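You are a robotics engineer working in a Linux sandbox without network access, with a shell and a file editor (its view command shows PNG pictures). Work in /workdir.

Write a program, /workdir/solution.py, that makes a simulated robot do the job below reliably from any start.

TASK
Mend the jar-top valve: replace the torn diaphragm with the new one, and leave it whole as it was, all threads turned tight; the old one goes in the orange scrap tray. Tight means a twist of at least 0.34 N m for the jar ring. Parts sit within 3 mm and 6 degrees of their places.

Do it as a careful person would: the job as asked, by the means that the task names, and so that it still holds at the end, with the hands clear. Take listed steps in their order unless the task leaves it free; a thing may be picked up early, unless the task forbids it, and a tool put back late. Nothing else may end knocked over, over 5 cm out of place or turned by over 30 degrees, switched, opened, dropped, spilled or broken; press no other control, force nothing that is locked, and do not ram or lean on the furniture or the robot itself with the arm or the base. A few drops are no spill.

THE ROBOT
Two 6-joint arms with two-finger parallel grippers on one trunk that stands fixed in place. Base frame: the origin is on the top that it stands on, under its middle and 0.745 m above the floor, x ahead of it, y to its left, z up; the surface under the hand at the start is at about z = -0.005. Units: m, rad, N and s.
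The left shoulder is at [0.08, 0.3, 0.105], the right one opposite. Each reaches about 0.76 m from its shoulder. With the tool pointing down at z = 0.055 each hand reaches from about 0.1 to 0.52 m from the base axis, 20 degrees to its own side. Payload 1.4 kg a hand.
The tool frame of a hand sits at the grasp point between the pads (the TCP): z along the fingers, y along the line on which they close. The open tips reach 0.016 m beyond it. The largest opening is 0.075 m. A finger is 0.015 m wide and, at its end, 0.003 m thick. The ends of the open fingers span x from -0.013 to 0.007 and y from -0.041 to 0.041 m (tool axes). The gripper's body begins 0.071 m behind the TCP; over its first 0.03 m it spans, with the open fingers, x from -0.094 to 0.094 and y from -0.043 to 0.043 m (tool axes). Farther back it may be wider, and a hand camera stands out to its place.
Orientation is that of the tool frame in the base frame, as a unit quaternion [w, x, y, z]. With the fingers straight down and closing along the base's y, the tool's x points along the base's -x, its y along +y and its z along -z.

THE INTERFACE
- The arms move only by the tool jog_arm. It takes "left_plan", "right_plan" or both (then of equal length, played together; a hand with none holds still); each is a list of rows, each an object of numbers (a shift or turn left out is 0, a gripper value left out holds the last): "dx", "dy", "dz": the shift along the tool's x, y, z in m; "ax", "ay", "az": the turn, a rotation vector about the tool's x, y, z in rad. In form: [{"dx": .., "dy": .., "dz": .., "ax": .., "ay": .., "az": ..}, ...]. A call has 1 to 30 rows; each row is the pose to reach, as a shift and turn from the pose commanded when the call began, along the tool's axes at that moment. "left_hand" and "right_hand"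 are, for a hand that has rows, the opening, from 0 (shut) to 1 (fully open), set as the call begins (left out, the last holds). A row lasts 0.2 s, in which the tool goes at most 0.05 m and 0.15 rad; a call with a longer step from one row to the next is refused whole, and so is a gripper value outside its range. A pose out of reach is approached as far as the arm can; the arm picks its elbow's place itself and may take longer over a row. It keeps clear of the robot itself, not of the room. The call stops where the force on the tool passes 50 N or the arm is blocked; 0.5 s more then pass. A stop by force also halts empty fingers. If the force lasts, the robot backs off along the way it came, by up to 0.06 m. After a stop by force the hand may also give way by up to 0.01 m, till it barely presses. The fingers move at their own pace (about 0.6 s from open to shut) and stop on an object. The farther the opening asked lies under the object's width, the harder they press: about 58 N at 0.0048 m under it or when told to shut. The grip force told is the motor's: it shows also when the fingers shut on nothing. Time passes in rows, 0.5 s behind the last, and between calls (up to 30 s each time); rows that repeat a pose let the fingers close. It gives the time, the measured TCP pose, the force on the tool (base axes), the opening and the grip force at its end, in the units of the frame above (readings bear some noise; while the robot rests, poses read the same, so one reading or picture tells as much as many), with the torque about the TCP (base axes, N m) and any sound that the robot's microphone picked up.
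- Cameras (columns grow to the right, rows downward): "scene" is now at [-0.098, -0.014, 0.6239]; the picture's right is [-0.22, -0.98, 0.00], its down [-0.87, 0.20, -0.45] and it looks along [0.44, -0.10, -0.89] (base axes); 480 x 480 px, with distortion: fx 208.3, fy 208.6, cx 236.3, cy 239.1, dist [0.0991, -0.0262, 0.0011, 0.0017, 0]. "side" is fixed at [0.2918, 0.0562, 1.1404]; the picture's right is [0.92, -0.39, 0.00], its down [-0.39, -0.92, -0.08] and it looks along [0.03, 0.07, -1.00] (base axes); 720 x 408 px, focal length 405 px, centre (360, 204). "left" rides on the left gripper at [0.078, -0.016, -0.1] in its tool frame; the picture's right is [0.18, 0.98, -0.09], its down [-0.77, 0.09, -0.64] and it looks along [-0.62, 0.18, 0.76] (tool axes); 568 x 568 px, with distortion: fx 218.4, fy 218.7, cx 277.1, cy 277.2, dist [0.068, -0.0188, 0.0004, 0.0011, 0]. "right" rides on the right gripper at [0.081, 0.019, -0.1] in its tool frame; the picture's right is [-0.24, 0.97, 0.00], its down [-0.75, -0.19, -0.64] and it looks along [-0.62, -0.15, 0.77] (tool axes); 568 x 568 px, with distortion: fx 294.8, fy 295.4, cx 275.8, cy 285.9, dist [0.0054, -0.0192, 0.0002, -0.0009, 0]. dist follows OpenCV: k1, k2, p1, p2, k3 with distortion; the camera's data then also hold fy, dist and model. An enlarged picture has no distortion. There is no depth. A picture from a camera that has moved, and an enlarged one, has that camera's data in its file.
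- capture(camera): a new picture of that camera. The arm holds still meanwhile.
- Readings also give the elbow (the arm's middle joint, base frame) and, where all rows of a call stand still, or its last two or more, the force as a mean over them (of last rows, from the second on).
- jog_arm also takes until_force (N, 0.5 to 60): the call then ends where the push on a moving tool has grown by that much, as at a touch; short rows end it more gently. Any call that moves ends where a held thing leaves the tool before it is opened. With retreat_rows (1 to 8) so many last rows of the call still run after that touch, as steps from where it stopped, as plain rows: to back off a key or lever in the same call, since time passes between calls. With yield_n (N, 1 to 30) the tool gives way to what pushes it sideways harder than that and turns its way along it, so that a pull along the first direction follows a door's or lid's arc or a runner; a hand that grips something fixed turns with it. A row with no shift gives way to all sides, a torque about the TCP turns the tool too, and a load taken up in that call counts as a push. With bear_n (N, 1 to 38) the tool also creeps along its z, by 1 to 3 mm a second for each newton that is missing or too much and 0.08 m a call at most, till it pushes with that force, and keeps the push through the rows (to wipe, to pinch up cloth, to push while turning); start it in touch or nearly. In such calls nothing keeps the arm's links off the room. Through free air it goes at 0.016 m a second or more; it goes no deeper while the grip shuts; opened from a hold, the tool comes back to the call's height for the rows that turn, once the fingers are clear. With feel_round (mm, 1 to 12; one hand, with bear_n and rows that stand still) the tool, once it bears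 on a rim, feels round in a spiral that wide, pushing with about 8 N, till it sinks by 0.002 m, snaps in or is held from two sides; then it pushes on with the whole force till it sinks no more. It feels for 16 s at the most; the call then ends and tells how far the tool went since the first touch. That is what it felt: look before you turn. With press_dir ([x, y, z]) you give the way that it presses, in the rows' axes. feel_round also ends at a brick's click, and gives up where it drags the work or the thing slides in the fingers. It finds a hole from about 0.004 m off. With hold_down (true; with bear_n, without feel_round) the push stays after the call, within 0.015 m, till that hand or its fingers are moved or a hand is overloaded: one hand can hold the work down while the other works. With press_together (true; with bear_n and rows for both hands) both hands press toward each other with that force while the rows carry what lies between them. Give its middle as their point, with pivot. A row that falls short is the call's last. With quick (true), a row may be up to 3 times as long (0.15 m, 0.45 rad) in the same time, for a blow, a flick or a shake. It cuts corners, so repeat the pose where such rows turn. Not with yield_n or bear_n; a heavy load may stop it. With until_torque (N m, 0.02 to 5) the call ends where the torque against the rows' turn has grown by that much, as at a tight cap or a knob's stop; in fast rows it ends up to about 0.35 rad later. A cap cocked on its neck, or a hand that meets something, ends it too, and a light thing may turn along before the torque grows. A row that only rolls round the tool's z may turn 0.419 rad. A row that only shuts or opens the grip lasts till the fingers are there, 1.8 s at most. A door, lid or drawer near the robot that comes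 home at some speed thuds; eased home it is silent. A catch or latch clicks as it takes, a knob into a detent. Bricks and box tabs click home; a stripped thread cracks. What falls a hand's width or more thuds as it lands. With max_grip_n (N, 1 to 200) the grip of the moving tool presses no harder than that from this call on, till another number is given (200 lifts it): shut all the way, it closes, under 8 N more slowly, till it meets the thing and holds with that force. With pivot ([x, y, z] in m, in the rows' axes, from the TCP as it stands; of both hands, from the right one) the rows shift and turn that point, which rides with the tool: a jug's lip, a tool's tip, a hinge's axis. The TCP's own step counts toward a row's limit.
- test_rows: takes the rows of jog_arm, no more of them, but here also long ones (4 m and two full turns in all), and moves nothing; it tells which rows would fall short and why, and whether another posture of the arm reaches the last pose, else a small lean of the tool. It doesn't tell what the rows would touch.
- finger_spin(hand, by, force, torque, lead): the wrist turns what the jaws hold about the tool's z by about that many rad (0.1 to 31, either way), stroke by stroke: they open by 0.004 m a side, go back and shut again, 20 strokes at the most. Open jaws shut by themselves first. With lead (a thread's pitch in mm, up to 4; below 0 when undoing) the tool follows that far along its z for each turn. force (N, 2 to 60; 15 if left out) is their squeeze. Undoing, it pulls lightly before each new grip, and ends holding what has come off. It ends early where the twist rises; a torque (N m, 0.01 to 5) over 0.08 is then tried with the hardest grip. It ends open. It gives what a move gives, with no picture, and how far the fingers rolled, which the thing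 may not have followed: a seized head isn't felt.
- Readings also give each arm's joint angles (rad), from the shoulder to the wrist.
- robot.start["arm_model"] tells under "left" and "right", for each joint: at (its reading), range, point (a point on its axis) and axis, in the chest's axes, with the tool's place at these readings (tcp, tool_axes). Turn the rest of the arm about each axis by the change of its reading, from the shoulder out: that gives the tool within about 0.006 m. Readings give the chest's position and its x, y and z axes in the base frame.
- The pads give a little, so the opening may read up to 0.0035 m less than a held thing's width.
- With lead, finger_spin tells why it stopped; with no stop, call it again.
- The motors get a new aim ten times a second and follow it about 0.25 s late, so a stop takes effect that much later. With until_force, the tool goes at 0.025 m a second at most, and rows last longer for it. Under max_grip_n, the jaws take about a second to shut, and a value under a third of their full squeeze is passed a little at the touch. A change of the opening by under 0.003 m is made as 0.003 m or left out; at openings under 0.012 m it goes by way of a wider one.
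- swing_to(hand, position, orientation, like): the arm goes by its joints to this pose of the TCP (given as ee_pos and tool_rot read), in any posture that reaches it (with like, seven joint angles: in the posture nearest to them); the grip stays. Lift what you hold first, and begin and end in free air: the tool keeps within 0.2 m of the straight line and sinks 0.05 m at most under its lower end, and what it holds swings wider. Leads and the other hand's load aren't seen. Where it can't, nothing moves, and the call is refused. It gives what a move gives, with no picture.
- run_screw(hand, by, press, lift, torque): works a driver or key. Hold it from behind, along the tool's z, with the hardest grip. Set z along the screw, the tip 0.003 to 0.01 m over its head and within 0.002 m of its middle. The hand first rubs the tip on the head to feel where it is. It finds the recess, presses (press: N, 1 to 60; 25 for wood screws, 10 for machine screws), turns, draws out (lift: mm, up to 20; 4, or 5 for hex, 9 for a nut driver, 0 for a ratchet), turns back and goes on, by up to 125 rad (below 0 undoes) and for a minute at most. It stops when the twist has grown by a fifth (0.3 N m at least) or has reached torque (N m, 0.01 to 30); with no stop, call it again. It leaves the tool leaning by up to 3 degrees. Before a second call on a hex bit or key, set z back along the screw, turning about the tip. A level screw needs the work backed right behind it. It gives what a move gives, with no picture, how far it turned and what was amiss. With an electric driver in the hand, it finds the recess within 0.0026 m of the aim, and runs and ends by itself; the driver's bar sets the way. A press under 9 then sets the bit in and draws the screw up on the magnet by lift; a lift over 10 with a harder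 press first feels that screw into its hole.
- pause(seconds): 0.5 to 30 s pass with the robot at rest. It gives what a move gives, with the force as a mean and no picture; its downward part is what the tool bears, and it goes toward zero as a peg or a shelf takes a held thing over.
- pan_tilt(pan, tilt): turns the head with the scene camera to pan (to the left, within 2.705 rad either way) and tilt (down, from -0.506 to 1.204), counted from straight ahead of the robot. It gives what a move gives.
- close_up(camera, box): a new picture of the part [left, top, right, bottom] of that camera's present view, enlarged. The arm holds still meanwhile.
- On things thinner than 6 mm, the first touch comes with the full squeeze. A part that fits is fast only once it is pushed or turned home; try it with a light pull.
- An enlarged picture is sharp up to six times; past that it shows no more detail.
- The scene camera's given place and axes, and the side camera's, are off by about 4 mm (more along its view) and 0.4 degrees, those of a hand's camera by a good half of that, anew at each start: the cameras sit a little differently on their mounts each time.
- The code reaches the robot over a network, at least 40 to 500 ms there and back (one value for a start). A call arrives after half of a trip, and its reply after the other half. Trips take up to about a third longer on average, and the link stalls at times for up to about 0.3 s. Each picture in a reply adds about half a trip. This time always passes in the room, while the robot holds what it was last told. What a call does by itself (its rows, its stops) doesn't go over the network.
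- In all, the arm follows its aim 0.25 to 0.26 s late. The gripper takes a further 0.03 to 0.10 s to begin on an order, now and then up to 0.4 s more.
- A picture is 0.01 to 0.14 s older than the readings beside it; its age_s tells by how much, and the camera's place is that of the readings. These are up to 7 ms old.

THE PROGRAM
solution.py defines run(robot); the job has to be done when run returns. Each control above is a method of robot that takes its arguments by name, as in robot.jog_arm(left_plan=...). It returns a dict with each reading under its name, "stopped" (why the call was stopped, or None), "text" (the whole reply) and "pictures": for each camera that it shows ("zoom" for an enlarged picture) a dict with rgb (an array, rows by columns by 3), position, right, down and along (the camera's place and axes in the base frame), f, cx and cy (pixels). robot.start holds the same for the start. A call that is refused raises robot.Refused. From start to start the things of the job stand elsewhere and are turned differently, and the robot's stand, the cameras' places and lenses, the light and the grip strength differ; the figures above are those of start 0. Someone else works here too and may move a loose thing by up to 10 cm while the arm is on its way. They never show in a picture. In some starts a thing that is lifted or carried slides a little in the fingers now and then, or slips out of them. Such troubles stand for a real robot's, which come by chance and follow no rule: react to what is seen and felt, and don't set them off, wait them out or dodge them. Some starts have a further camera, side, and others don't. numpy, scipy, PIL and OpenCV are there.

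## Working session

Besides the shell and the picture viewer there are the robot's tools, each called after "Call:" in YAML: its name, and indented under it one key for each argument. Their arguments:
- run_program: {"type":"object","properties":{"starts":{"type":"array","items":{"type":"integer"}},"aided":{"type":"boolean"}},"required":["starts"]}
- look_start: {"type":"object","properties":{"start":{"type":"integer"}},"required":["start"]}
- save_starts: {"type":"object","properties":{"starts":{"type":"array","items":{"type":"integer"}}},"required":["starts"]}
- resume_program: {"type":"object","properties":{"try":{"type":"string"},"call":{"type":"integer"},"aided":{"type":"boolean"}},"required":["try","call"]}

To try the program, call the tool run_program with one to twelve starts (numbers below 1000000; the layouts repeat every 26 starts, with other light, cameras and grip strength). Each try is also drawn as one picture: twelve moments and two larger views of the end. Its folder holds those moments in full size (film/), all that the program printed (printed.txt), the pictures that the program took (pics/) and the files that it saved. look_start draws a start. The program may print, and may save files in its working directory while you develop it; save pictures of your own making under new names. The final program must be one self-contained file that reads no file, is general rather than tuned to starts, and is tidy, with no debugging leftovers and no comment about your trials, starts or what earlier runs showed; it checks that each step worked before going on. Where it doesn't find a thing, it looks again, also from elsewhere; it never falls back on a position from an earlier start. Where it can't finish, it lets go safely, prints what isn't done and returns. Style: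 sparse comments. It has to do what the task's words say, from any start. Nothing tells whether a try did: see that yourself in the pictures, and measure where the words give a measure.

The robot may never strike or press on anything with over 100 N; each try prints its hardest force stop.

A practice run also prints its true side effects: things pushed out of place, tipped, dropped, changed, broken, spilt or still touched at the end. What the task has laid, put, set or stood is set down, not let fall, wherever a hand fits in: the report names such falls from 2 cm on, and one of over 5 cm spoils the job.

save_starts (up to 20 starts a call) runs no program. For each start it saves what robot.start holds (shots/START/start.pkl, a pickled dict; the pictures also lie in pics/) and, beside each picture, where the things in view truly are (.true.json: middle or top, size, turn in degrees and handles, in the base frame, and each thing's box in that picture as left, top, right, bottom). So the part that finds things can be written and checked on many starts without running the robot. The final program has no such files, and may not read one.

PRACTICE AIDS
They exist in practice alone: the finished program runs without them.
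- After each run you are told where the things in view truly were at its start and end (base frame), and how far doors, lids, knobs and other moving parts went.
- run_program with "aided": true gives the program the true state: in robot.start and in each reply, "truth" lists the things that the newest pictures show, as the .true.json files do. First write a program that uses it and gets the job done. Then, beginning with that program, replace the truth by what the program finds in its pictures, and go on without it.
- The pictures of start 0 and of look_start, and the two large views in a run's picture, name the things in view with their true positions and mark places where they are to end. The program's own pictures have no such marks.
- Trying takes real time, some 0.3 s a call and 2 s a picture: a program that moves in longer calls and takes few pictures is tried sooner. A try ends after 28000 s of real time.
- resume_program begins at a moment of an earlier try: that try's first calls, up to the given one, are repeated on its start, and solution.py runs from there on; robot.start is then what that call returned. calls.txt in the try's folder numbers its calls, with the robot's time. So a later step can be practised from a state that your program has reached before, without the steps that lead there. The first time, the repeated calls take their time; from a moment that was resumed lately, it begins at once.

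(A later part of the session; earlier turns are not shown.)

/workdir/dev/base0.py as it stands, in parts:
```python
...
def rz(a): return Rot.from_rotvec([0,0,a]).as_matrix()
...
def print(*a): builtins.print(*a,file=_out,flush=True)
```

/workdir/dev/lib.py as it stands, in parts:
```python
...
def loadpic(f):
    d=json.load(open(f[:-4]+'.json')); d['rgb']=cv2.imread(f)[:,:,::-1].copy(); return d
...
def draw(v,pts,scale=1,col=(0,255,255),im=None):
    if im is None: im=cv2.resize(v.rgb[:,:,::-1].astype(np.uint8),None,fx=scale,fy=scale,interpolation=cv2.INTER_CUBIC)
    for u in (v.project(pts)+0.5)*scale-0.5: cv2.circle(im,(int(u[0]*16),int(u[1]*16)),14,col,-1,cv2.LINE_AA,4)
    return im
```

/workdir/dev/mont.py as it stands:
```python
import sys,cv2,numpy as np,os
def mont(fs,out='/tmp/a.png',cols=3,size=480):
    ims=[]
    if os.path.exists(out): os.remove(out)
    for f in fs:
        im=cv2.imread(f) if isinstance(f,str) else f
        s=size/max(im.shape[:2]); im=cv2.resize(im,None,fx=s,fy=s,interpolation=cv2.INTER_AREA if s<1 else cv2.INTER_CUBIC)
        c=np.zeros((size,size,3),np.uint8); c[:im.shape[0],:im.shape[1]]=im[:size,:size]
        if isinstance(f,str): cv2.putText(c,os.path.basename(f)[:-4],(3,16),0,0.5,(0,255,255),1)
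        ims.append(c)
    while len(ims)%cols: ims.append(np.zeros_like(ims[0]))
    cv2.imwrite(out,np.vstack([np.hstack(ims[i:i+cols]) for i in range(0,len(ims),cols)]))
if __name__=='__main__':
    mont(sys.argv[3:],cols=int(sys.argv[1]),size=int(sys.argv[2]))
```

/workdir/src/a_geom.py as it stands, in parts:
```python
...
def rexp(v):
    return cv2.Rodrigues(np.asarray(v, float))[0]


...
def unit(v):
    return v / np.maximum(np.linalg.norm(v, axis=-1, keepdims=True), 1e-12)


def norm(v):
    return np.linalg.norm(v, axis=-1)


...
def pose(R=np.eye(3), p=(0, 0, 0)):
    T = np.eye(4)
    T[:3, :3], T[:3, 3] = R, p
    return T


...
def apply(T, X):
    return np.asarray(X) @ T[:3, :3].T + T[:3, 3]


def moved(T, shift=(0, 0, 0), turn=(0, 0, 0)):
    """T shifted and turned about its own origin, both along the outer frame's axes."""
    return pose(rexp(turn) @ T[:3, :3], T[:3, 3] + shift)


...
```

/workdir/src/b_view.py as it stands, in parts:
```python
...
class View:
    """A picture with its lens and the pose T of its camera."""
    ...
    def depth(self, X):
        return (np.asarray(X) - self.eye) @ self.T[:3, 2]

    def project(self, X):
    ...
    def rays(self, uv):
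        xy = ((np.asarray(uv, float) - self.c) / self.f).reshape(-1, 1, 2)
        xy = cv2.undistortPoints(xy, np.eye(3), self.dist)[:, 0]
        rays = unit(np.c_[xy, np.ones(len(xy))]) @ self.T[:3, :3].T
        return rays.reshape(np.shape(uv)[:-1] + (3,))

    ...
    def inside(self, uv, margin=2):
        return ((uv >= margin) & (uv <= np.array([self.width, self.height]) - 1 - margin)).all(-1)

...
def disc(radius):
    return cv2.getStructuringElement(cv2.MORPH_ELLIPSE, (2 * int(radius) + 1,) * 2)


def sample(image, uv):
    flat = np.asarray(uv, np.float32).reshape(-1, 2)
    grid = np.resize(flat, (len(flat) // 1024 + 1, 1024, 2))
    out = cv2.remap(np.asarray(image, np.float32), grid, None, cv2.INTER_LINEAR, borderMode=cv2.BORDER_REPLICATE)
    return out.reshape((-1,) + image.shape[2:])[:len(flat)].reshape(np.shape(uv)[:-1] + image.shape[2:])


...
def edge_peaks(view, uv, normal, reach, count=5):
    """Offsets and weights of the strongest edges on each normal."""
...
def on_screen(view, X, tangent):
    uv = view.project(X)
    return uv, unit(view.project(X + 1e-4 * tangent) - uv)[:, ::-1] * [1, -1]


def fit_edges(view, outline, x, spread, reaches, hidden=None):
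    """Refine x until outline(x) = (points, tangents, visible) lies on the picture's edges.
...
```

View /tmp/a.png

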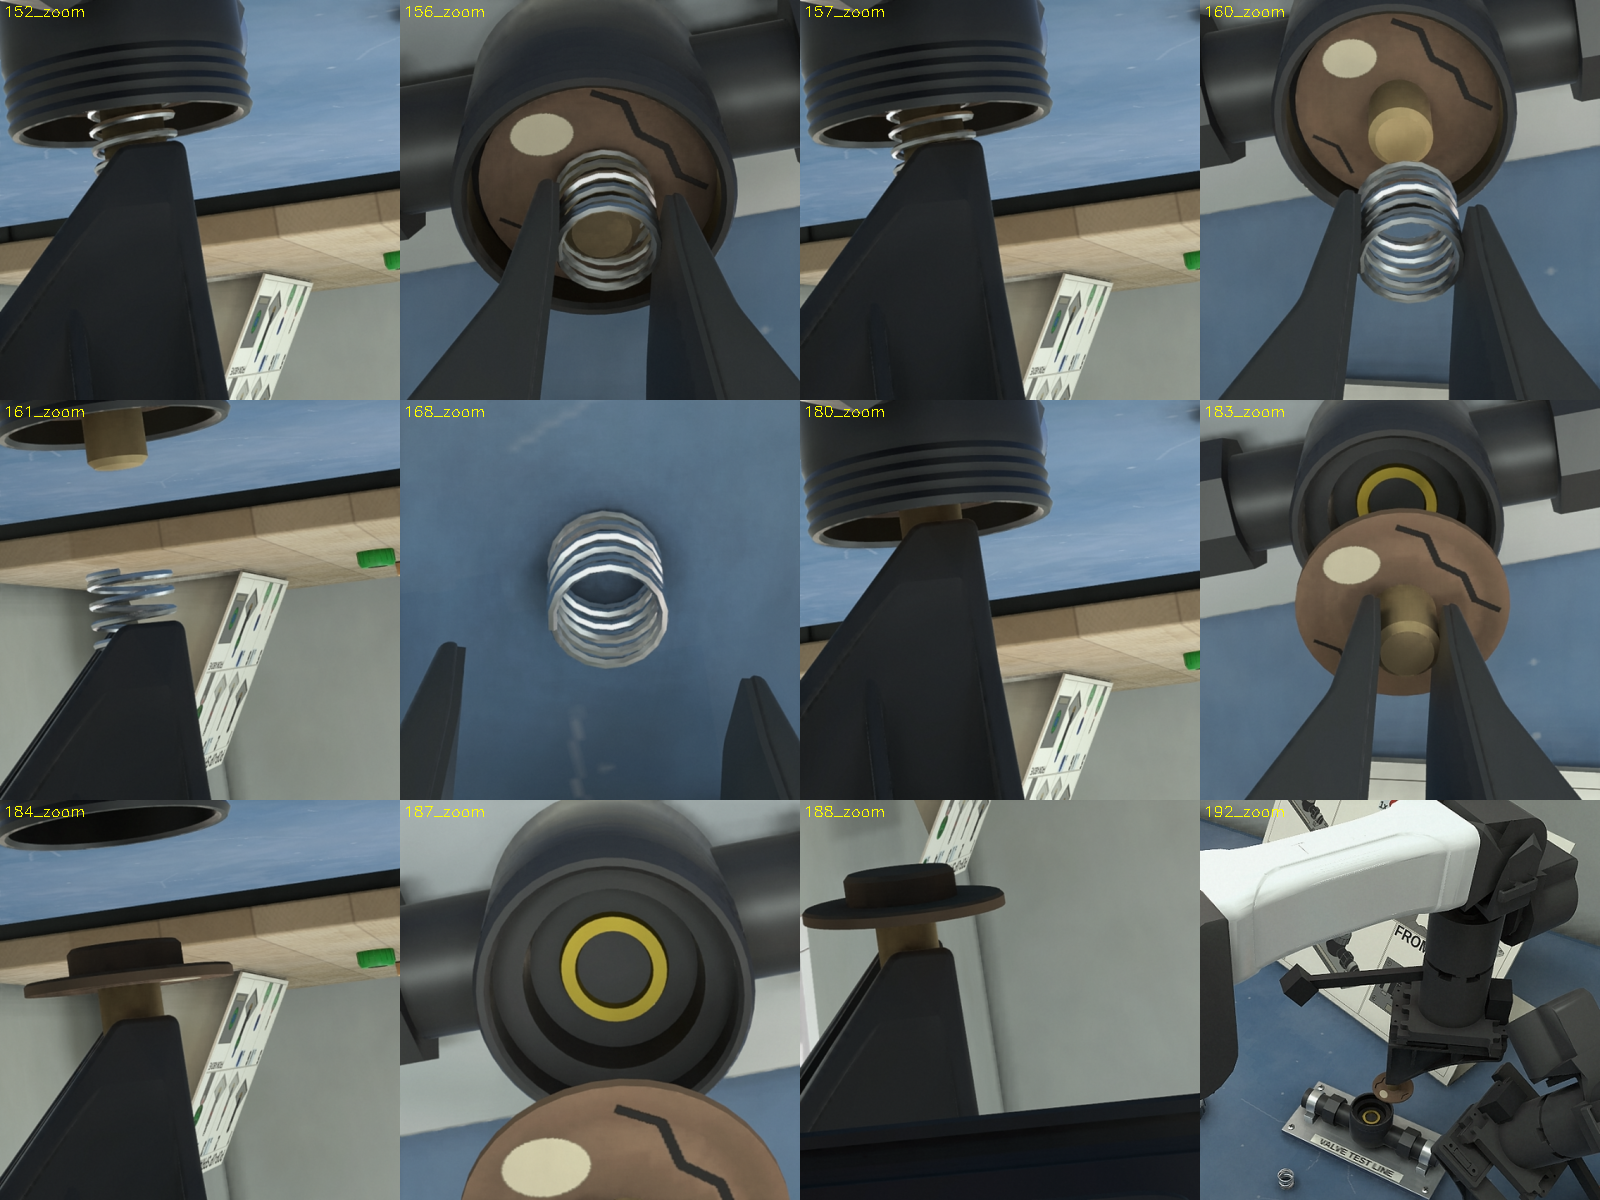

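```bash
cd /workdir; cat > src/c_shapes.py <<'E'
# ---------------------------------------------------------------- shapes (mm, at nominal size)

class Lathe:
    """A turned solid: its closed profile and its visible rims, both as (radius, height)."""

    def __init__(self, profile, rims, frame=np.eye(4)):
        self.profile, self.rims, self.frame = np.array(profile, float), rims, frame
        self.radius, self.top = self.profile.max(0)
        self.low = self.profile[:, 1].min() - 2
        solid = np.zeros((int(4 * (self.top - self.low)) + 8, int(4 * self.radius) + 8), np.uint8)
        cv2.fillPoly(solid, [np.round(4 * (self.profile - [0, self.low])).astype(np.int32)], 1)
        self.solid = cv2.erode(solid, disc(2)) > 0

    def outline(self, eye):
        eye = apply(inv(self.frame), eye)
        points, tangents = [], []
        for r, z in self.rims:
            X = circle(r, z, int(20 + 2 * round(r)))
            points.append(X)
            tangents.append(np.cross(UP, X) / r)
        for (r0, z0), (r1, z1) in zip(self.profile, self.profile[1:]):
            if z1 - z0 > 4 and r0 == r1 > 0:
                z = np.linspace(z0 + 1, z1 - 1, int(np.clip(round(z1 - z0) // 2, 3, 8)))
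                for side in (-1, 1):
                    a = np.arctan2(eye[1], eye[0]) + side * np.arccos(min(1, r0 / (norm(eye[:2]) + 1e-9)))
                    points.append([r0 * np.cos(a), r0 * np.sin(a), 0] + z[:, None] * UP)
                    tangents.append(np.tile(UP, (len(z), 1)))
        return apply(self.frame, np.vstack(points)), np.vstack(tangents) @ self.frame[:3, :3].T

    def holds(self, X):
        X = apply(inv(self.frame), X)
        row = np.clip(np.round(4 * (X[..., 2] - self.low)), 0, self.solid.shape[0] - 1)
        column = np.minimum(np.round(4 * np.hypot(X[..., 0], X[..., 1])), self.solid.shape[1] - 1)
        return self.solid[row.astype(int), column.astype(int)]

    def hulls(self):
        return [apply(self.frame, np.vstack([circle(r0, z0), circle(r1, z1)]))
                for (r0, z0), (r1, z1) in zip(self.profile, self.profile[1:]) if z1 > z0]


class Coil:
    """A right-handed coil spring."""

    def __init__(self, mean_radius, wire, top, turns):
        self.wire, self.top, self.radius = wire, top, mean_radius + wire
        a = np.linspace(0, 2 * np.pi * turns, 130)
        self.line = np.c_[mean_radius * np.cos(a), mean_radius * np.sin(a), np.linspace(wire, top - wire, len(a))]
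        self.tangent = unit(np.gradient(self.line, axis=0))

    def outline(self, eye):
        side = self.wire * unit(np.cross(self.tangent, eye - self.line))
        return np.vstack([self.line + side, self.line - side]), np.vstack([self.tangent] * 2)

    def holds(self, X):
        return np.zeros(X.shape[:-1], bool)

    def hulls(self):
        return [np.vstack([circle(self.radius, 0), circle(self.radius, self.top)])]


class Fixture:
    """The valve's body and pipes on their plate; the origin is on the bench, under the valve's axis."""

    def __init__(self, half_length, half_width, thickness, label, solids):
        self.size, self.solids = np.array([half_length, half_width, thickness]), solids
        self.corners = self.size * [[-1, -1, 1], [1, -1, 1], [1, 1, 1], [-1, 1, 1]]
        x, y0, y1 = label
        label = np.array([[-x, y0, thickness], [x, y0, thickness], [x, y1, thickness], [-x, y1, thickness]])
        edges = [(a, b) for loop in (self.corners, self.corners * [1, 1, 0], label)
                 for a, b in zip(loop, np.roll(loop, -1, 0))]
        lines = [np.linspace(a, b, 2 + (60, 30, 60, 30, 30, 15, 30, 15, 30, 6, 30, 6)[i])[1:-1] for i, (a, b) in enumerate(edges)]
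        self.lines = np.vstack(lines), np.vstack([unit(np.gradient(X, axis=0)) for X in lines])

    def outline(self, eye):
        return [np.vstack(rows) for rows in zip(self.lines, *(s.outline(eye) for s in self.solids))]

    def holds(self, X):
        return np.any([(np.abs(X) < self.size - 0.1).all(-1)] + [s.holds(X) for s in self.solids], 0)

    def hulls(self):
        return [np.vstack([self.corners, self.corners * [1, 1, 0]])] + [h for s in self.solids for h in s.hulls()]


def circle(r, z, count=24):
    a = np.linspace(0, 2 * np.pi, count, endpoint=False)
    return np.c_[r * np.cos(a), r * np.sin(a), np.full(count, z)]


class Thing:
    """A shape at the pose T; scale is metres per nominal millimetre."""

    def __init__(self, shape, T, scale):
        self.shape, self.T, self.scale = shape, T, scale

    def at(self, T):
        return Thing(self.shape, T, self.scale)

    def world(self, X):
        return apply(self.T, np.asarray(X) * self.scale)

    def local(self, X):
        return apply(inv(self.T), X) / self.scale

    def point(self, height):
        return self.world(height * UP)

    def hulls(self):
        return [self.world(X) for X in self.shape.hulls()]

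    def hides(self, X, eye):
        X, eye = self.local(X), self.local(eye)
        way = np.r_[0.7:8:0.7, 8:130:2.0]
        return self.shape.holds(X[:, None] + unit(eye - X)[:, None] * way[:, None]).any(1)

    def outline(self, eye, others=None):
        """Points and tangents of the edges; with others (things in the way), also which are visible."""
        X, tangent = self.shape.outline(self.local(eye))
        X = self.world(X)
        seen = None if others is None else ~np.any([t.hides(X, eye) for t in (self, *others)], 0)
        return X, tangent @ self.T[:3, :3].T, seen


E
cat > dev/shapefit.py <<'E'
from lib import *
def shift_search(v,X,t,seen,reach,hidden=None,step=2):
    uv,n=on_screen(v,X[seen],t[seen])
    im=cv2.GaussianBlur(v.rgb,(0,0),step*0.7); gx=cv2.Sobel(im,-1,1,0)/8; gy=cv2.Sobel(im,-1,0,1)/8; b=np.sqrt(im.mean(2,keepdims=True)+20); gx/=b; gy/=b
    g=np.arange(-reach,reach+1,step); S=np.stack(np.meshgrid(g,g),-1).reshape(-1,2)
    k=max(1,len(uv)//150); uv=uv[::k]; n=n[::k]
    P=uv[None]+S[:,None]; a=sample(gx,P); c=sample(gy,P)
    e=np.maximum(norm(a*n[:,0,None]+c*n[:,1,None])-1.5*norm(a*n[:,1,None]-c*n[:,0,None]),0)
    sc=(e/(e+0.2)).mean(1)
    return S[sc.argmax()],sc.max()
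def joint(obs,P,free,iters=4,reach=(6,4,3,3),sig=1.0):
    """obs: list of [view, fn(P)->fn(x,vis), x, spread]"""
    P=dict(P); P0=dict(P)
    for it in range(iters):
        H=np.eye(len(free))/sig**2; g=np.array([(P0[k]-P[k])/sig**2 for k in free]); qs=[]
        cache={}
        for o in obs:
            v,mk,bind,x,spread=o[:5]; hid=o[5] if len(o)>5 else None
            if mk not in cache: cache[mk]=[mk(P)]+[mk({**P,k:P[k]+1e-4}) for k in free]
            shs=cache[mk]; f=bind(shs[0]); spread=np.array(spread)
            x,q=fit_edges(v,f,x,spread,[reach[it]],hid); o[3]=x; qs.append(q)
            X,t,seen=f(x,True); uv,n=on_screen(v,X,t); seen=seen&v.inside(uv,4)
            if hid is not None: seen&=sample(hid,uv)<.5
            uv=uv[seen]; n=n[seen]
            off,w=edge_peaks(v,uv,n,reach[it]); w=w*np.exp(-.5*(off/(reach[it]/2.2))**2)
            aim=(w**3*off).sum(1)/((w**3).sum(1)+1e-30); sh=w.max(1)*0.15
            Jx=np.stack([((v.project(f(x+d,False)[0][seen])-uv)*n).sum(1)*100 for d in np.diag(spread)/100],1)
            Jp=np.stack([((v.project(bind(s)(x,False)[0][seen])-uv)*n).sum(1)*1e4 for s in shs[1:]],1)
            A=np.linalg.inv((Jx.T*sh)@Jx+np.eye(len(x))); B=(Jp.T*sh)@Jx
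            H+=(Jp.T*sh)@Jp-B@A@B.T; g+=(Jp.T*sh)@aim-B@A@((Jx.T*sh)@aim-x/spread)
        d=np.linalg.solve(H,g)
        for k,dd in zip(free,d): P[k]+=dd
    sd=np.sqrt(np.diag(np.linalg.inv(H)))
    print(' '.join(f'{k}={P[k]:.2f}({s:.2f})' for k,s in zip(free,sd)),'q',np.round(qs,2)[:14])
    return P
def mkring(p): return Lathe([(26,0),(p['rr'],0),(p['rr'],p['rc']),(p['rt'],p['rh']),(p['ri'],p['rh']),(p['ri'],p['rl']),(26,p['rl'])],[(p['rr'],0),(p['rr'],p['rc']),(p['rt'],p['rh']),(p['ri'],p['rh']),(p['ri'],p['rl'])])
def mkbon(p):
    pr=[(p['bf'],0),(p['bf'],p['bfh']),(p['bc'],p['bfh']),(p['bc'],p['bch']),(p['bt'],p['bth']),(p['bs'],p['bth']),(p['bs'],p['bsh']),(p['btop'],p['bh'])]
    return Lathe([(0,0)]+pr+[(0,p['bh'])],pr+[(p['bl'],p['bl0']),(p['bl'],p['bl1'])])
def mkdia(p):
    pr=[(p['db'],0),(p['db'],p['d0']),(p['dr'],p['d0']),(p['dr'],p['d1']),(p['ds'],p['d1']),(p['ds'],p['dsh']),(p['dt'],p['dh'])]
    return Lathe([(0,0)]+pr+[(0,p['dh'])],pr)
def mkspr(p): return Coil(p['sr'],p['sw'],p['sh'],p['st'])
def mkbody(p): return Lathe([(0,5),(p['vr'],5),(p['vr'],p['vh']),(p['vi'],p['vh']),(p['vi'],p['vl']),(p['vj'],p['vl']),(p['vj'],45),(0,45)],[(p['vr'],p['vh']),(p['vi'],p['vh']),(p['vi'],p['vl']),(p['vj'],p['vl'])])
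def mkpipe(p,sg):
    pr=[(0,20),(p['p0'],20),(p['p0'],p['n0']),(p['nr'],p['n0']),(p['nr']+.01,p['n1']),(p['p1'],p['n1']),(p['p1'],p['c0']),(p['cr'],p['c0']),(p['cr'],p['c1']),(p['p1'],p['c1']),(p['p1'],p['pe']),(0,p['pe'])]
    return Lathe(pr,[(p['cr'],p['c0']),(p['cr'],p['c1']),(p['p1'],p['pe'])],pose(rexp([0,sg*np.pi/2,0]),[0,0,p['pz']]))
def mkfix(p): return Fixture(100,p['W'],p['th'],(p['lx'],p['ly0'],p['ly1']),[mkbody(p),mkpipe(p,1),mkpipe(p,-1)])
P=dict(rr=28.8,rc=17.7,rt=26.3,rh=20,ri=18.2,rl=15.2,bf=22.2,bfh=8.1,bc=17,bch=21,bt=15,bth=26,bs=12,bsh=52.2,btop=10.3,bh=54,bl=12.2,bl0=32,bl1=46,
 db=12,d0=6,dr=22,d1=8.6,ds=6.6,dsh=22.3,dt=5.4,dh=23.5,sr=8.5,sw=0.8,sh=20,st=4,vr=25.3,vh=63,vi=23.2,vl=53.6,vj=18,
 p0=14,n0=41.2,nr=18,n1=58,p1=13.2,c0=74,cr=14.2,c1=86,pe=92,pz=24,W=45,th=5,lx=55,ly0=-42,ly1=-28)
E
cat > /tmp/t.py <<'E'
import sys; sys.path.insert(0,'dev')
from shapefit import *
s=0.947e-3
def mkobs(f,mk,c,h,ax=None,pre=True):
    v=View(loadpic(f)); sh=mk(P); best=None
    for yaw in (np.arange(8)*np.pi/4 if mk is mkspr else [0]):
        T0=pose((rexp(ax) if ax else np.eye(3))@rz(yaw),c)@pose(p=[0,0,-h*s])
        d,sc=shift_search(v,*Thing(sh,T0,s).outline(v.eye,[]),90,step=3)
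        if best is None or sc>best[0]: best=(sc,d,T0)
    sc,d,T0=best; c=np.array(c)
    T0=moved(T0,v.eye+v.rays(v.project(c)+d)*norm(c-v.eye)-c)
    bind=lambda sh:(lambda x,vis:Thing(sh,moved(T0,x[:3],x[3:]),s).outline(v.eye,[] if vis else None))
    sp=[.006]*3+[.05,.05,0.5 if mk is mkspr else 1e-4]
    x,q=fit_edges(v,bind(sh),np.zeros(6),sp,[8,5,4] if mk is mkspr else [20,12,8,5])
    return [v,mk,bind,x,sp]
A='runs/008_start0/pics/%03d_zoom.png'; B='runs/010_start0/pics/%03d_zoom.png'; C='runs/005_start0/pics/%03d_zoom.png'
allo=[]
for obs,free in [
 ([mkobs(A%113,mkring,[.329,.358,.005],10),mkobs(A%98,mkring,[.353,.132,.065],10),mkobs(C%9,mkring,[.353,.129,.053],10),mkobs(C%11,mkring,[.353,.129,.053],10),mkobs(C%66,mkring,[.353,.129,.058],10),mkobs(A%104,mkring,[.356,.13,.13],10)],'rr rc rt rh ri rl'),
 ([mkobs(A%124,mkbon,[.354,.13,.086],27),mkobs(A%127,mkbon,[.355,.129,.116],27),mkobs(A%129,mkbon,[.355,.129,.116],27),mkobs(A%122,mkbon,[.353,.13,.074],27),mkobs(A%102,mkbon,[.353,.13,.074],27),mkobs(A%118,mkbon,[.353,.13,.074],27)],'bfh bc bch bt bth bs bsh btop bh bl bl0 bl1'),
 ([mkobs(B%183,mkdia,[.355,.13,.088],11.7),mkobs(B%184,mkdia,[.355,.13,.088],11.7),mkobs(B%188,mkdia,[.355,.129,.129],11.7),mkobs(B%160,mkdia,[.354,.13,.051],11.7),mkobs('runs/003_start0/pics/007_zoom.png',mkdia,[.082,-.137,.006],11.7),mkobs('runs/003_start0/pics/011_zoom.png',mkdia,[.082,-.137,.006],11.7)],'db d0 d1 ds dsh dt dh'),
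 ([mkobs(B%168,mkspr,[.268,.201,.005],10),mkobs(B%160,mkspr,[.355,.13,.092],10),mkobs(B%161,mkspr,[.355,.13,.092],10),mkobs(B%156,mkspr,[.353,.13,.058],10),mkobs(A%141,mkspr,[.353,.13,.058],10),mkobs(A%142,mkspr,[.353,.13,.058],10)],'sr sw st')]:
    P=joint(obs,P,free.split()); allo+=obs
ims=[]
for v,mk,bind,x,sp in allo:
    X,t,seen=bind(mk(P))(x,True); im=draw(v,X[seen]); uv=v.project(X); c=(uv.max(0)+uv.min(0))/2; h=int(np.ptp(uv,axis=0).max()*0.6)
    ims.append(cv2.getRectSubPix(im,(2*h,2*h),tuple(map(float,c))))
mont(ims,cols=6,size=270)
pickle.dump(P,open('/tmp/P.pkl','wb'))
E
ls runs/008_start0/pics/*zoom.png | tr -d 'a-z/_.' | cut -c5- | tr '\n' ' '; python3 /tmp/t.py
```

```text
078 081 083 085 087 089 092 094 096 098 102 104 106 113 117 122 124 127 129 136 138 141 142 Traceback (most recent call last):
  File "/tmp/t.py", line 20, in <module>
    ([mkobs(A%124,mkbon,[.354,.13,.086],27),mkobs(A%127,mkbon,[.355,.129,.116],27),mkobs(A%129,mkbon,[.355,.129,.116],27),mkobs(A%122,mkbon,[.353,.13,.074],27),mkobs(A%102,mkbon,[.353,.13,.074],27),mkobs(A%118,mkbon,[.353,.13,.074],27)],'bfh bc bch bt bth bs bsh btop bh bl bl0 bl1'),
                                                                                                                                                                                                      ~~~~~^^^^^^^^^^^^^^^^^^^^^^^^^^^^^^^^
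  File "/tmp/t.py", line 5, in mkobs
    v=View(loadpic(f)); sh=mk(P); best=None
           ~~~~~~~^^^
  File "/workdir/dev/lib.py", line 6, in loadpic
    d=json.load(open(f[:-4]+'.json')); d['rgb']=cv2.imread(f)[:,:,::-1].copy(); return d
                ~~~~^^^^^^^^^^^^^^^^
FileNotFoundError: [Errno 2] No such file or directory: 'runs/008_start0/pics/118_zoom.json'
```

View /tmp/a.png

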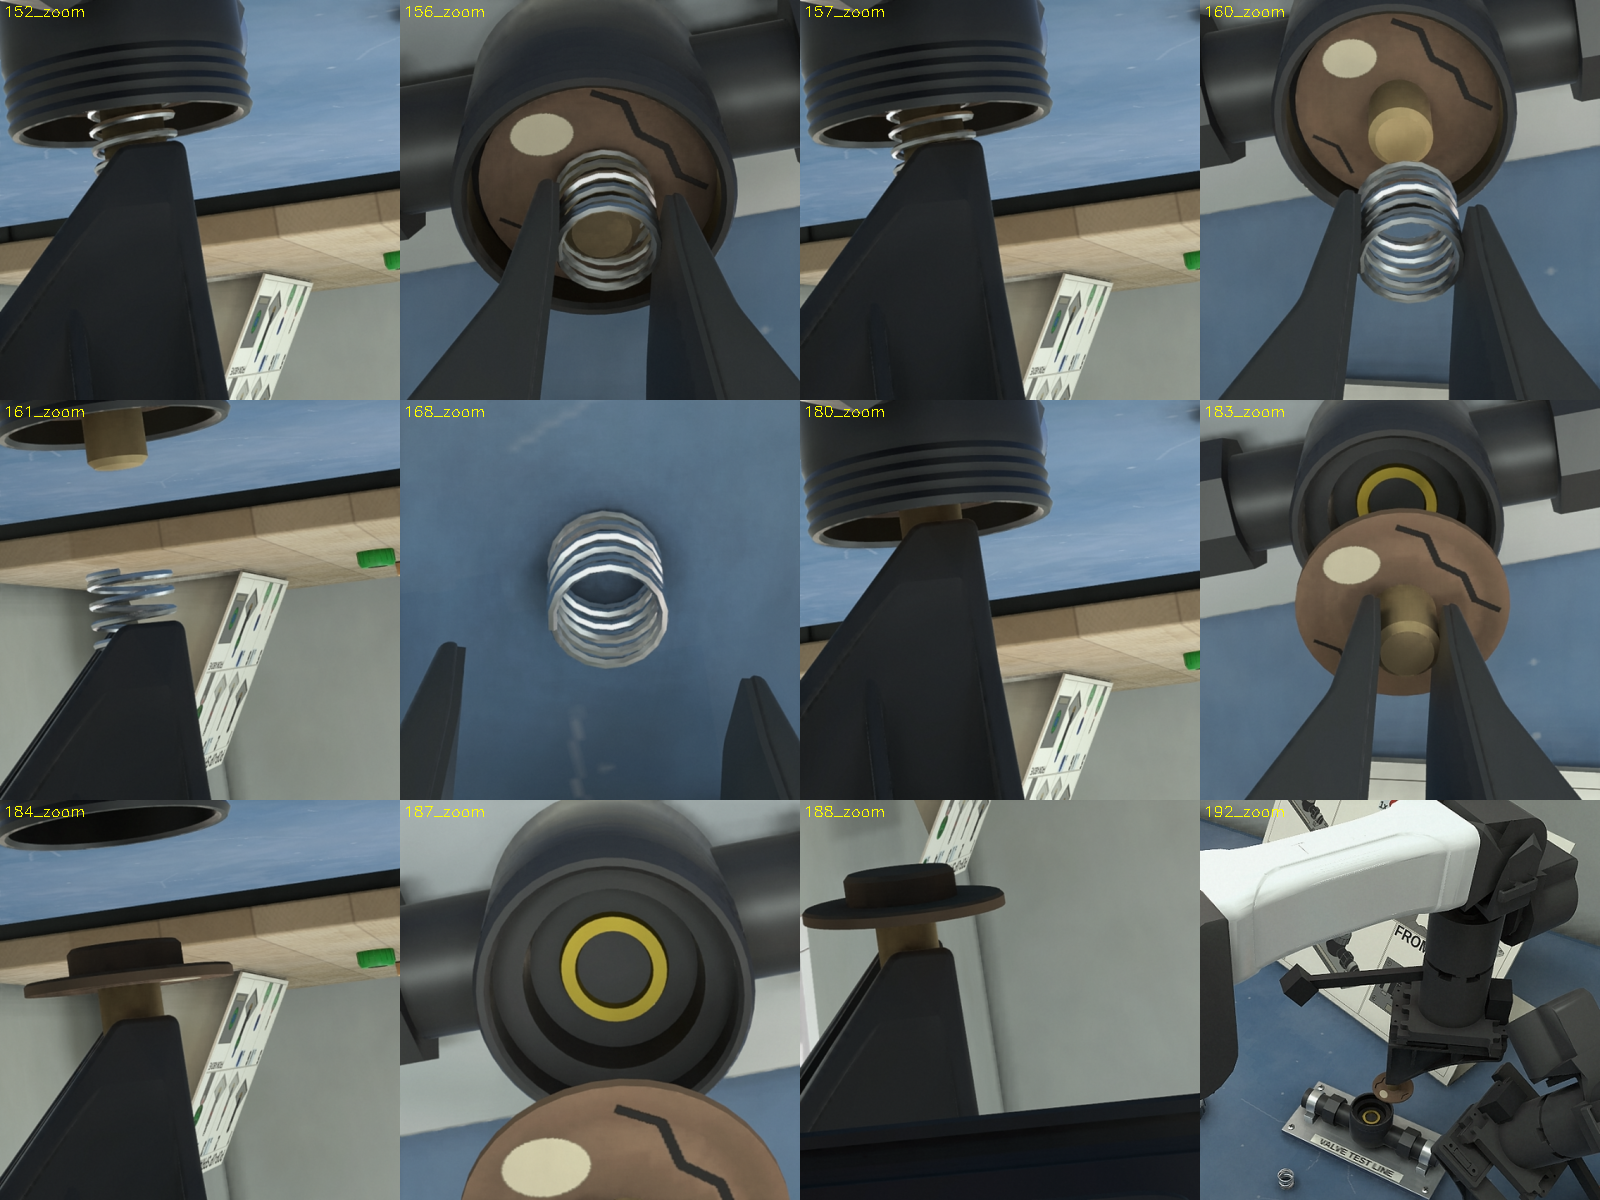

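```bash
cd /workdir; echo "
if os.path.exists('/tmp/a.png'): os.remove('/tmp/a.png')" >> dev/lib.py; sed -i 's/A%118/A%117/' /tmp/t.py; python3 /tmp/t.py
```

```text
rr=29.10(0.27) rc=17.30(0.17) rt=26.44(0.25) rh=20.32(0.20) ri=18.71(0.18) rl=15.82(0.20) q [0.42 0.32 0.37 0.35 0.36 0.41]
bfh=8.96(0.10) bc=17.65(0.04) bch=20.08(0.36) bt=15.14(0.06) bth=25.13(0.11) bs=12.08(0.04) bsh=52.40(0.19) btop=10.03(0.06) bh=54.47(0.19) bl=12.38(0.05) bl0=31.99(0.13) bl1=46.35(0.18) q [0.25 0.32 0.44 0.46 0.44 0.53]
db=11.46(0.58) d0=6.46(0.20) d1=8.19(0.23) ds=6.56(0.04) dsh=21.46(0.28) dt=5.14(0.06) dh=22.89(0.27) q [0.5  0.15 0.12 0.44 0.71 0.69]
sr=8.54(0.11) sw=0.78(0.02) st=4.05(0.04) q [0.24 0.26 0.09 0.22 0.28 0.22]
```

View /tmp/a.png

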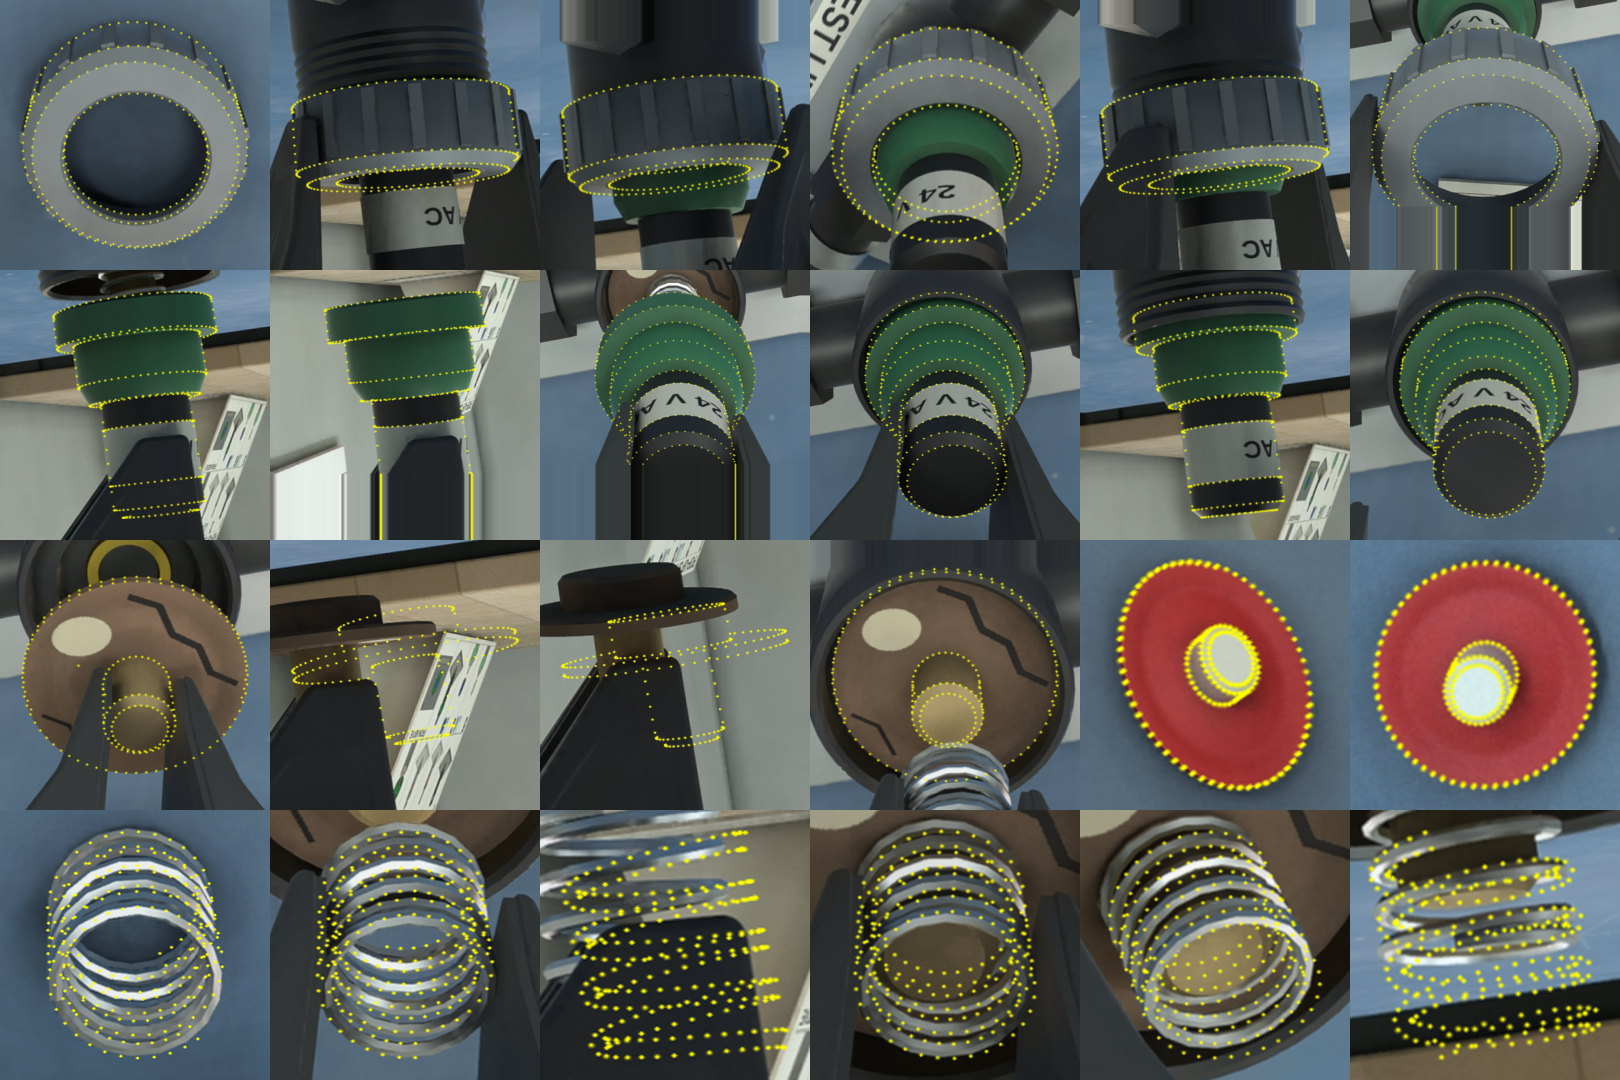

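```bash
cd /workdir; python3 - <<'E'
import sys; sys.path.insert(0,'dev')
from lib import *
a=cv2.imread('runs/010_start0/pics/168_zoom.png')[140:400,165:425]
b=cv2.imread('runs/008_start0/pics/142_zoom.png')[180:350,115:285][::-1,::-1]
c=cv2.imread('runs/010_start0/pics/161_zoom.png')[220:380,105:265][::-1,::-1]
mont([a,b,c],size=520)
E
```

```text
(no output)
```

View /tmp/a.png

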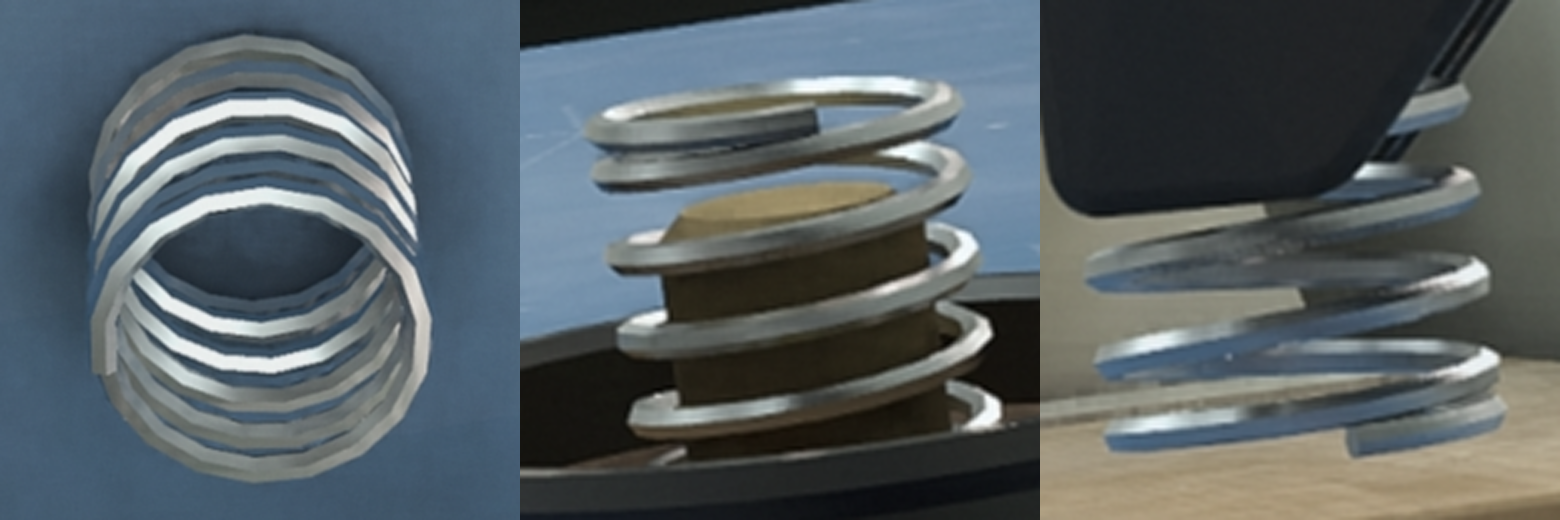

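```bash
cd /workdir; python3 - <<'E'
import re
f='src/c_shapes.py'; s=open(f).read()
s=s.replace('''    """A right-handed coil spring."""

    def __init__(self, mean_radius, wire, top, turns):''','''    """A right-handed coil spring whose ends run flat for part of a turn."""

    def __init__(self, mean_radius, wire, top, turns, flat):''')
s=s.replace('''        a = np.linspace(0, 2 * np.pi * turns, 130)
        self.line = np.c_[mean_radius * np.cos(a), mean_radius * np.sin(a), np.linspace(wire, top - wire, len(a))]
''','''        t = np.linspace(0, turns, 140)
        z = np.interp(t, [flat, turns - flat], [wire, top - wire])
        self.line = np.c_[mean_radius * np.cos(2 * np.pi * t), mean_radius * np.sin(2 * np.pi * t), z]
''')
open(f,'w').write(s)
f='dev/shapefit.py'; s=open(f).read()
s=s.replace("p['st'])","p['st'],p['sf'])").replace("st=4,","st=5,sf=0.5,").replace("rr=28.8,rc=17.7,rt=26.3,rh=20,ri=18.2,rl=15.2,bf=22.2,bfh=8.1,bc=17,bch=21,bt=15,bth=26,bs=12,bsh=52.2,btop=10.3,bh=54,bl=12.2,bl0=32,bl1=46,","rr=29,rc=17.3,rt=26.4,rh=20.3,ri=18.65,rl=15.8,bf=22.2,bfh=9,bc=17.65,bch=20,bt=15.1,bth=25.1,bs=12.1,bsh=52.4,btop=10,bh=54.5,bl=12.4,bl0=32,bl1=46.35,").replace("db=12,d0=6,dr=22,d1=8.6,ds=6.6,dsh=22.3,dt=5.4,dh=23.5","db=12,d0=6,dr=22,d1=8.5,ds=6.55,dsh=21.9,dt=5.1,dh=23.3")
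open(f,'w').write(s)
s=open('/tmp/t.py').read()
s=s[:s.index('allo=[]')].replace("np.arange(8)*np.pi/4","[np.radians(-103)]").replace("90,step=3","reach,step=2").replace("pre=True","reach=60")+'''
allo=[]
dr=np.array([-.006,0.002,-.003])
for obs,free in [
 ([mkobs(B%183,mkdia,[.355,.13,.088],11.7),mkobs(B%184,mkdia,dr*1.5+[.355,.13,.088],11.7,reach=30),mkobs(B%188,mkdia,dr*1.7+[.355,.129,.129],11.7,reach=30),mkobs(B%160,mkdia,[.354,.13,.051],11.7),mkobs('runs/003_start0/pics/007_zoom.png',mkdia,[.082,-.137,.006],11.7),mkobs('runs/003_start0/pics/011_zoom.png',mkdia,[.082,-.137,.006],11.7)],'db d0 d1 ds dsh dt dh'),
 ([mkobs(B%168,mkspr,[.268,.201,.009],10),mkobs(B%160,mkspr,[.355,.13,.096],10),mkobs(B%161,mkspr,dr*1.5+[.355,.13,.092],10,reach=30),mkobs(B%156,mkspr,[.353,.13,.062],10),mkobs(A%141,mkspr,[.353,.13,.062],10),mkobs(A%142,mkspr,dr*1.5+[.353,.13,.058],10,reach=30)],'sr sw sf')]:
    P=joint(obs,P,free.split()); allo+=obs
    print([o[3]*[1e3,1e3,1e3,57,57,57] for o in obs])
'''+s[s.index('ims=[]'):]
open('/tmp/t.py','w').write(s)
E
python3 /tmp/t.py
```

```text
db=11.62(0.29) d0=5.93(0.16) d1=7.53(0.22) ds=6.55(0.04) dsh=20.83(0.30) dt=5.13(0.06) dh=22.33(0.32) q [0.48 0.08 0.07 0.44 0.71 0.71]
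[array([-1.54,  0.34,  3.62, -0.59, -0.19, -0.  ]), array([ 0.37, -1.44, -0.04, -1.03,  0.58, -0.  ]), array([ 1.84, -0.42,  0.4 ,  1.27,  1.08,  0.  ]), array([-1.17,  0.79,  3.55,  0.37, -0.59, -0.  ]), array([ 1.03, -1.01, -2.81, -0.72, -1.01,  0.  ]), array([-0.51, -0.17, -0.22, -0.58,  0.49,  0.  ])]
sr=8.42(0.11) sw=0.78(0.02) sf=0.53(0.02) q [0.29 0.27 0.03 0.25 0.23 0.11]
[array([ 0.02,  0.03,  0.31, -0.14, -0.27, 16.75]), array([ 2.63, -0.85, -3.78,  0.13, -1.09,  7.65]), array([-0.36, -0.05,  0.03,  0.09, -0.93, -1.55]), array([  0.88,  -0.34,  -1.56,  -0.6 ,  -0.07, -18.07]), array([ 0.57, -0.28, -0.35, -1.13, -0.73, -1.61]), array([ 0.94, -0.18, -0.39, -0.  ,  0.77, -0.87])]
```

View /tmp/a.png

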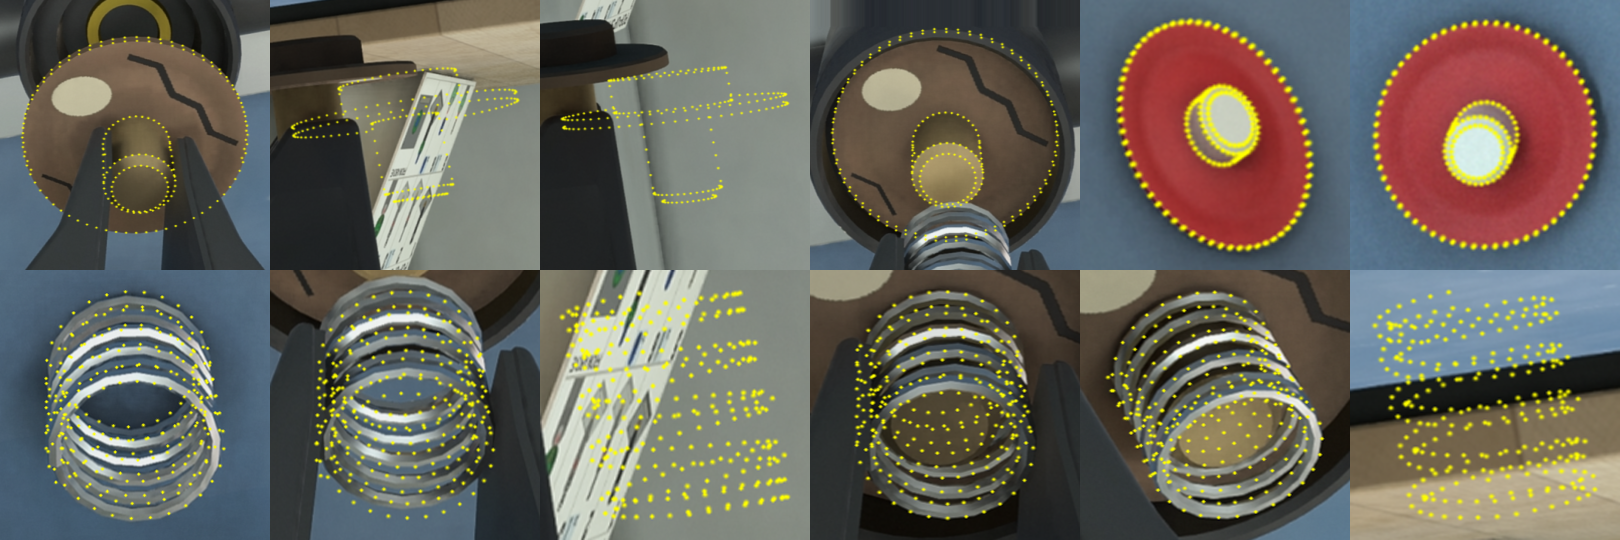

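```bash
cd /workdir; cat > /tmp/t2.py <<'E'
import sys; sys.path.insert(0,'dev')
from shapefit import *
from scipy.optimize import differential_evolution, minimize
s=0.947e-3
A='runs/008_start0/pics/%03d_zoom.png'; B='runs/010_start0/pics/%03d_zoom.png'
obs=[(B%168,[.268,.201,.009],(296,268)),(B%160,[.355,.13,.096],(300,328)),(B%161,[.355,.13,.092],(190,305)),(B%156,[.353,.13,.062],(296,312)),(A%141,[.353,.13,.062],(314,317)),(A%142,[.353,.13,.058],(196,262))]
ims=[]
for f,c,uv in obs:
    v=View(loadpic(f)); c=np.array(c); c=v.eye+v.rays(np.array(uv,float))*norm(c-v.eye)
    px=v.f[0]/v.depth(c)*s
    g=np.log(v.rgb[...,:2].mean(2)+20); r=cv2.GaussianBlur(g,(0,0),0.25*px)-cv2.GaussianBlur(g,(0,0),0.9*px); r=np.tanh(r/0.08)
    def line(x):
        T=moved(pose(rz(np.radians(-103)+x[5]),c),v.T[:3,:3]@np.r_[x[:2],0]*1e-3+unit(c-v.eye)*x[2]*1e-3,[x[3],x[4],0])@pose(p=[0,0,-10*s])
        return apply(T,Coil(8.45,.78,x[6],5,x[7]).line*s)
    res=differential_evolution(lambda x:-sample(r,v.project(line(x))).mean(),[(-2,2),(-2,2),(-12,12),(-.07,.07),(-.07,.07),(-.15,.15),(19,22),(.3,.9)],seed=1,maxiter=150,popsize=15,tol=1e-3)
    print(res.x,res.fun)
    X=line(res.x); im=draw(v,X,2); u=v.project(X)*2; h=int(np.ptp(u,axis=0).max()*0.6)
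    ims.append(cv2.getRectSubPix(im,(2*h,2*h),tuple(map(float,(u.max(0)+u.min(0))/2))))
exec(open('/tmp/t.py').read().split('allo=[]')[0])
dr=np.array([.006,-0.002,-.003])
obs=[mkobs(B%183,mkdia,[.355,.13,.088],11.7),mkobs(B%184,mkdia,dr*2+[.355,.13,.088],11.7,reach=40),mkobs(B%188,mkdia,dr*2+[.355,.129,.129],11.7,reach=40),mkobs(B%160,mkdia,[.354,.13,.051],11.7),mkobs('runs/003_start0/pics/007_zoom.png',mkdia,[.082,-.137,.006],11.7),mkobs('runs/003_start0/pics/011_zoom.png',mkdia,[.082,-.137,.006],11.7)]
P=joint(obs,P,'db d0 d1 ds dsh dt dh'.split())
for v,mk,bind,x,sp in obs[1:3]:
    X,t,seen=bind(mk(P))(x,True); im=draw(v,X[seen]); uv=v.project(X); c=(uv.max(0)+uv.min(0))/2; h=int(np.ptp(uv,axis=0).max()*0.6)
    ims.append(cv2.getRectSubPix(im,(2*h,2*h),tuple(map(float,c))))
mont(ims,cols=4,size=340)
E
python3 /tmp/t2.py
```

```text
[-0.09  0.85  3.95 -0.   -0.05 -0.15 20.32  0.37] -0.60603607
[-0.91  1.41 -5.53  0.07 -0.03 -0.03 19.    0.3 ] -0.36426129937171936
[-1.34  1.34 -3.04 -0.04 -0.06 -0.05 19.02  0.35] -0.30097854137420654
[-0.46  1.22  1.99 -0.05 -0.06 -0.02 19.02  0.51] -0.4005703628063202
[-0.71 -0.37 -0.96 -0.   -0.05  0.05 19.03  0.31] -0.6408814787864685
[-0.86  0.88 11.81 -0.07  0.07 -0.08 19.67  0.33] -0.678618311882019
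db=12.50(0.26) d0=6.98(0.17) d1=8.49(0.18) ds=6.55(0.04) dsh=21.63(0.27) dt=5.14(0.06) dh=23.12(0.29) q [0.44 0.09 0.13 0.44 0.71 0.71]
```

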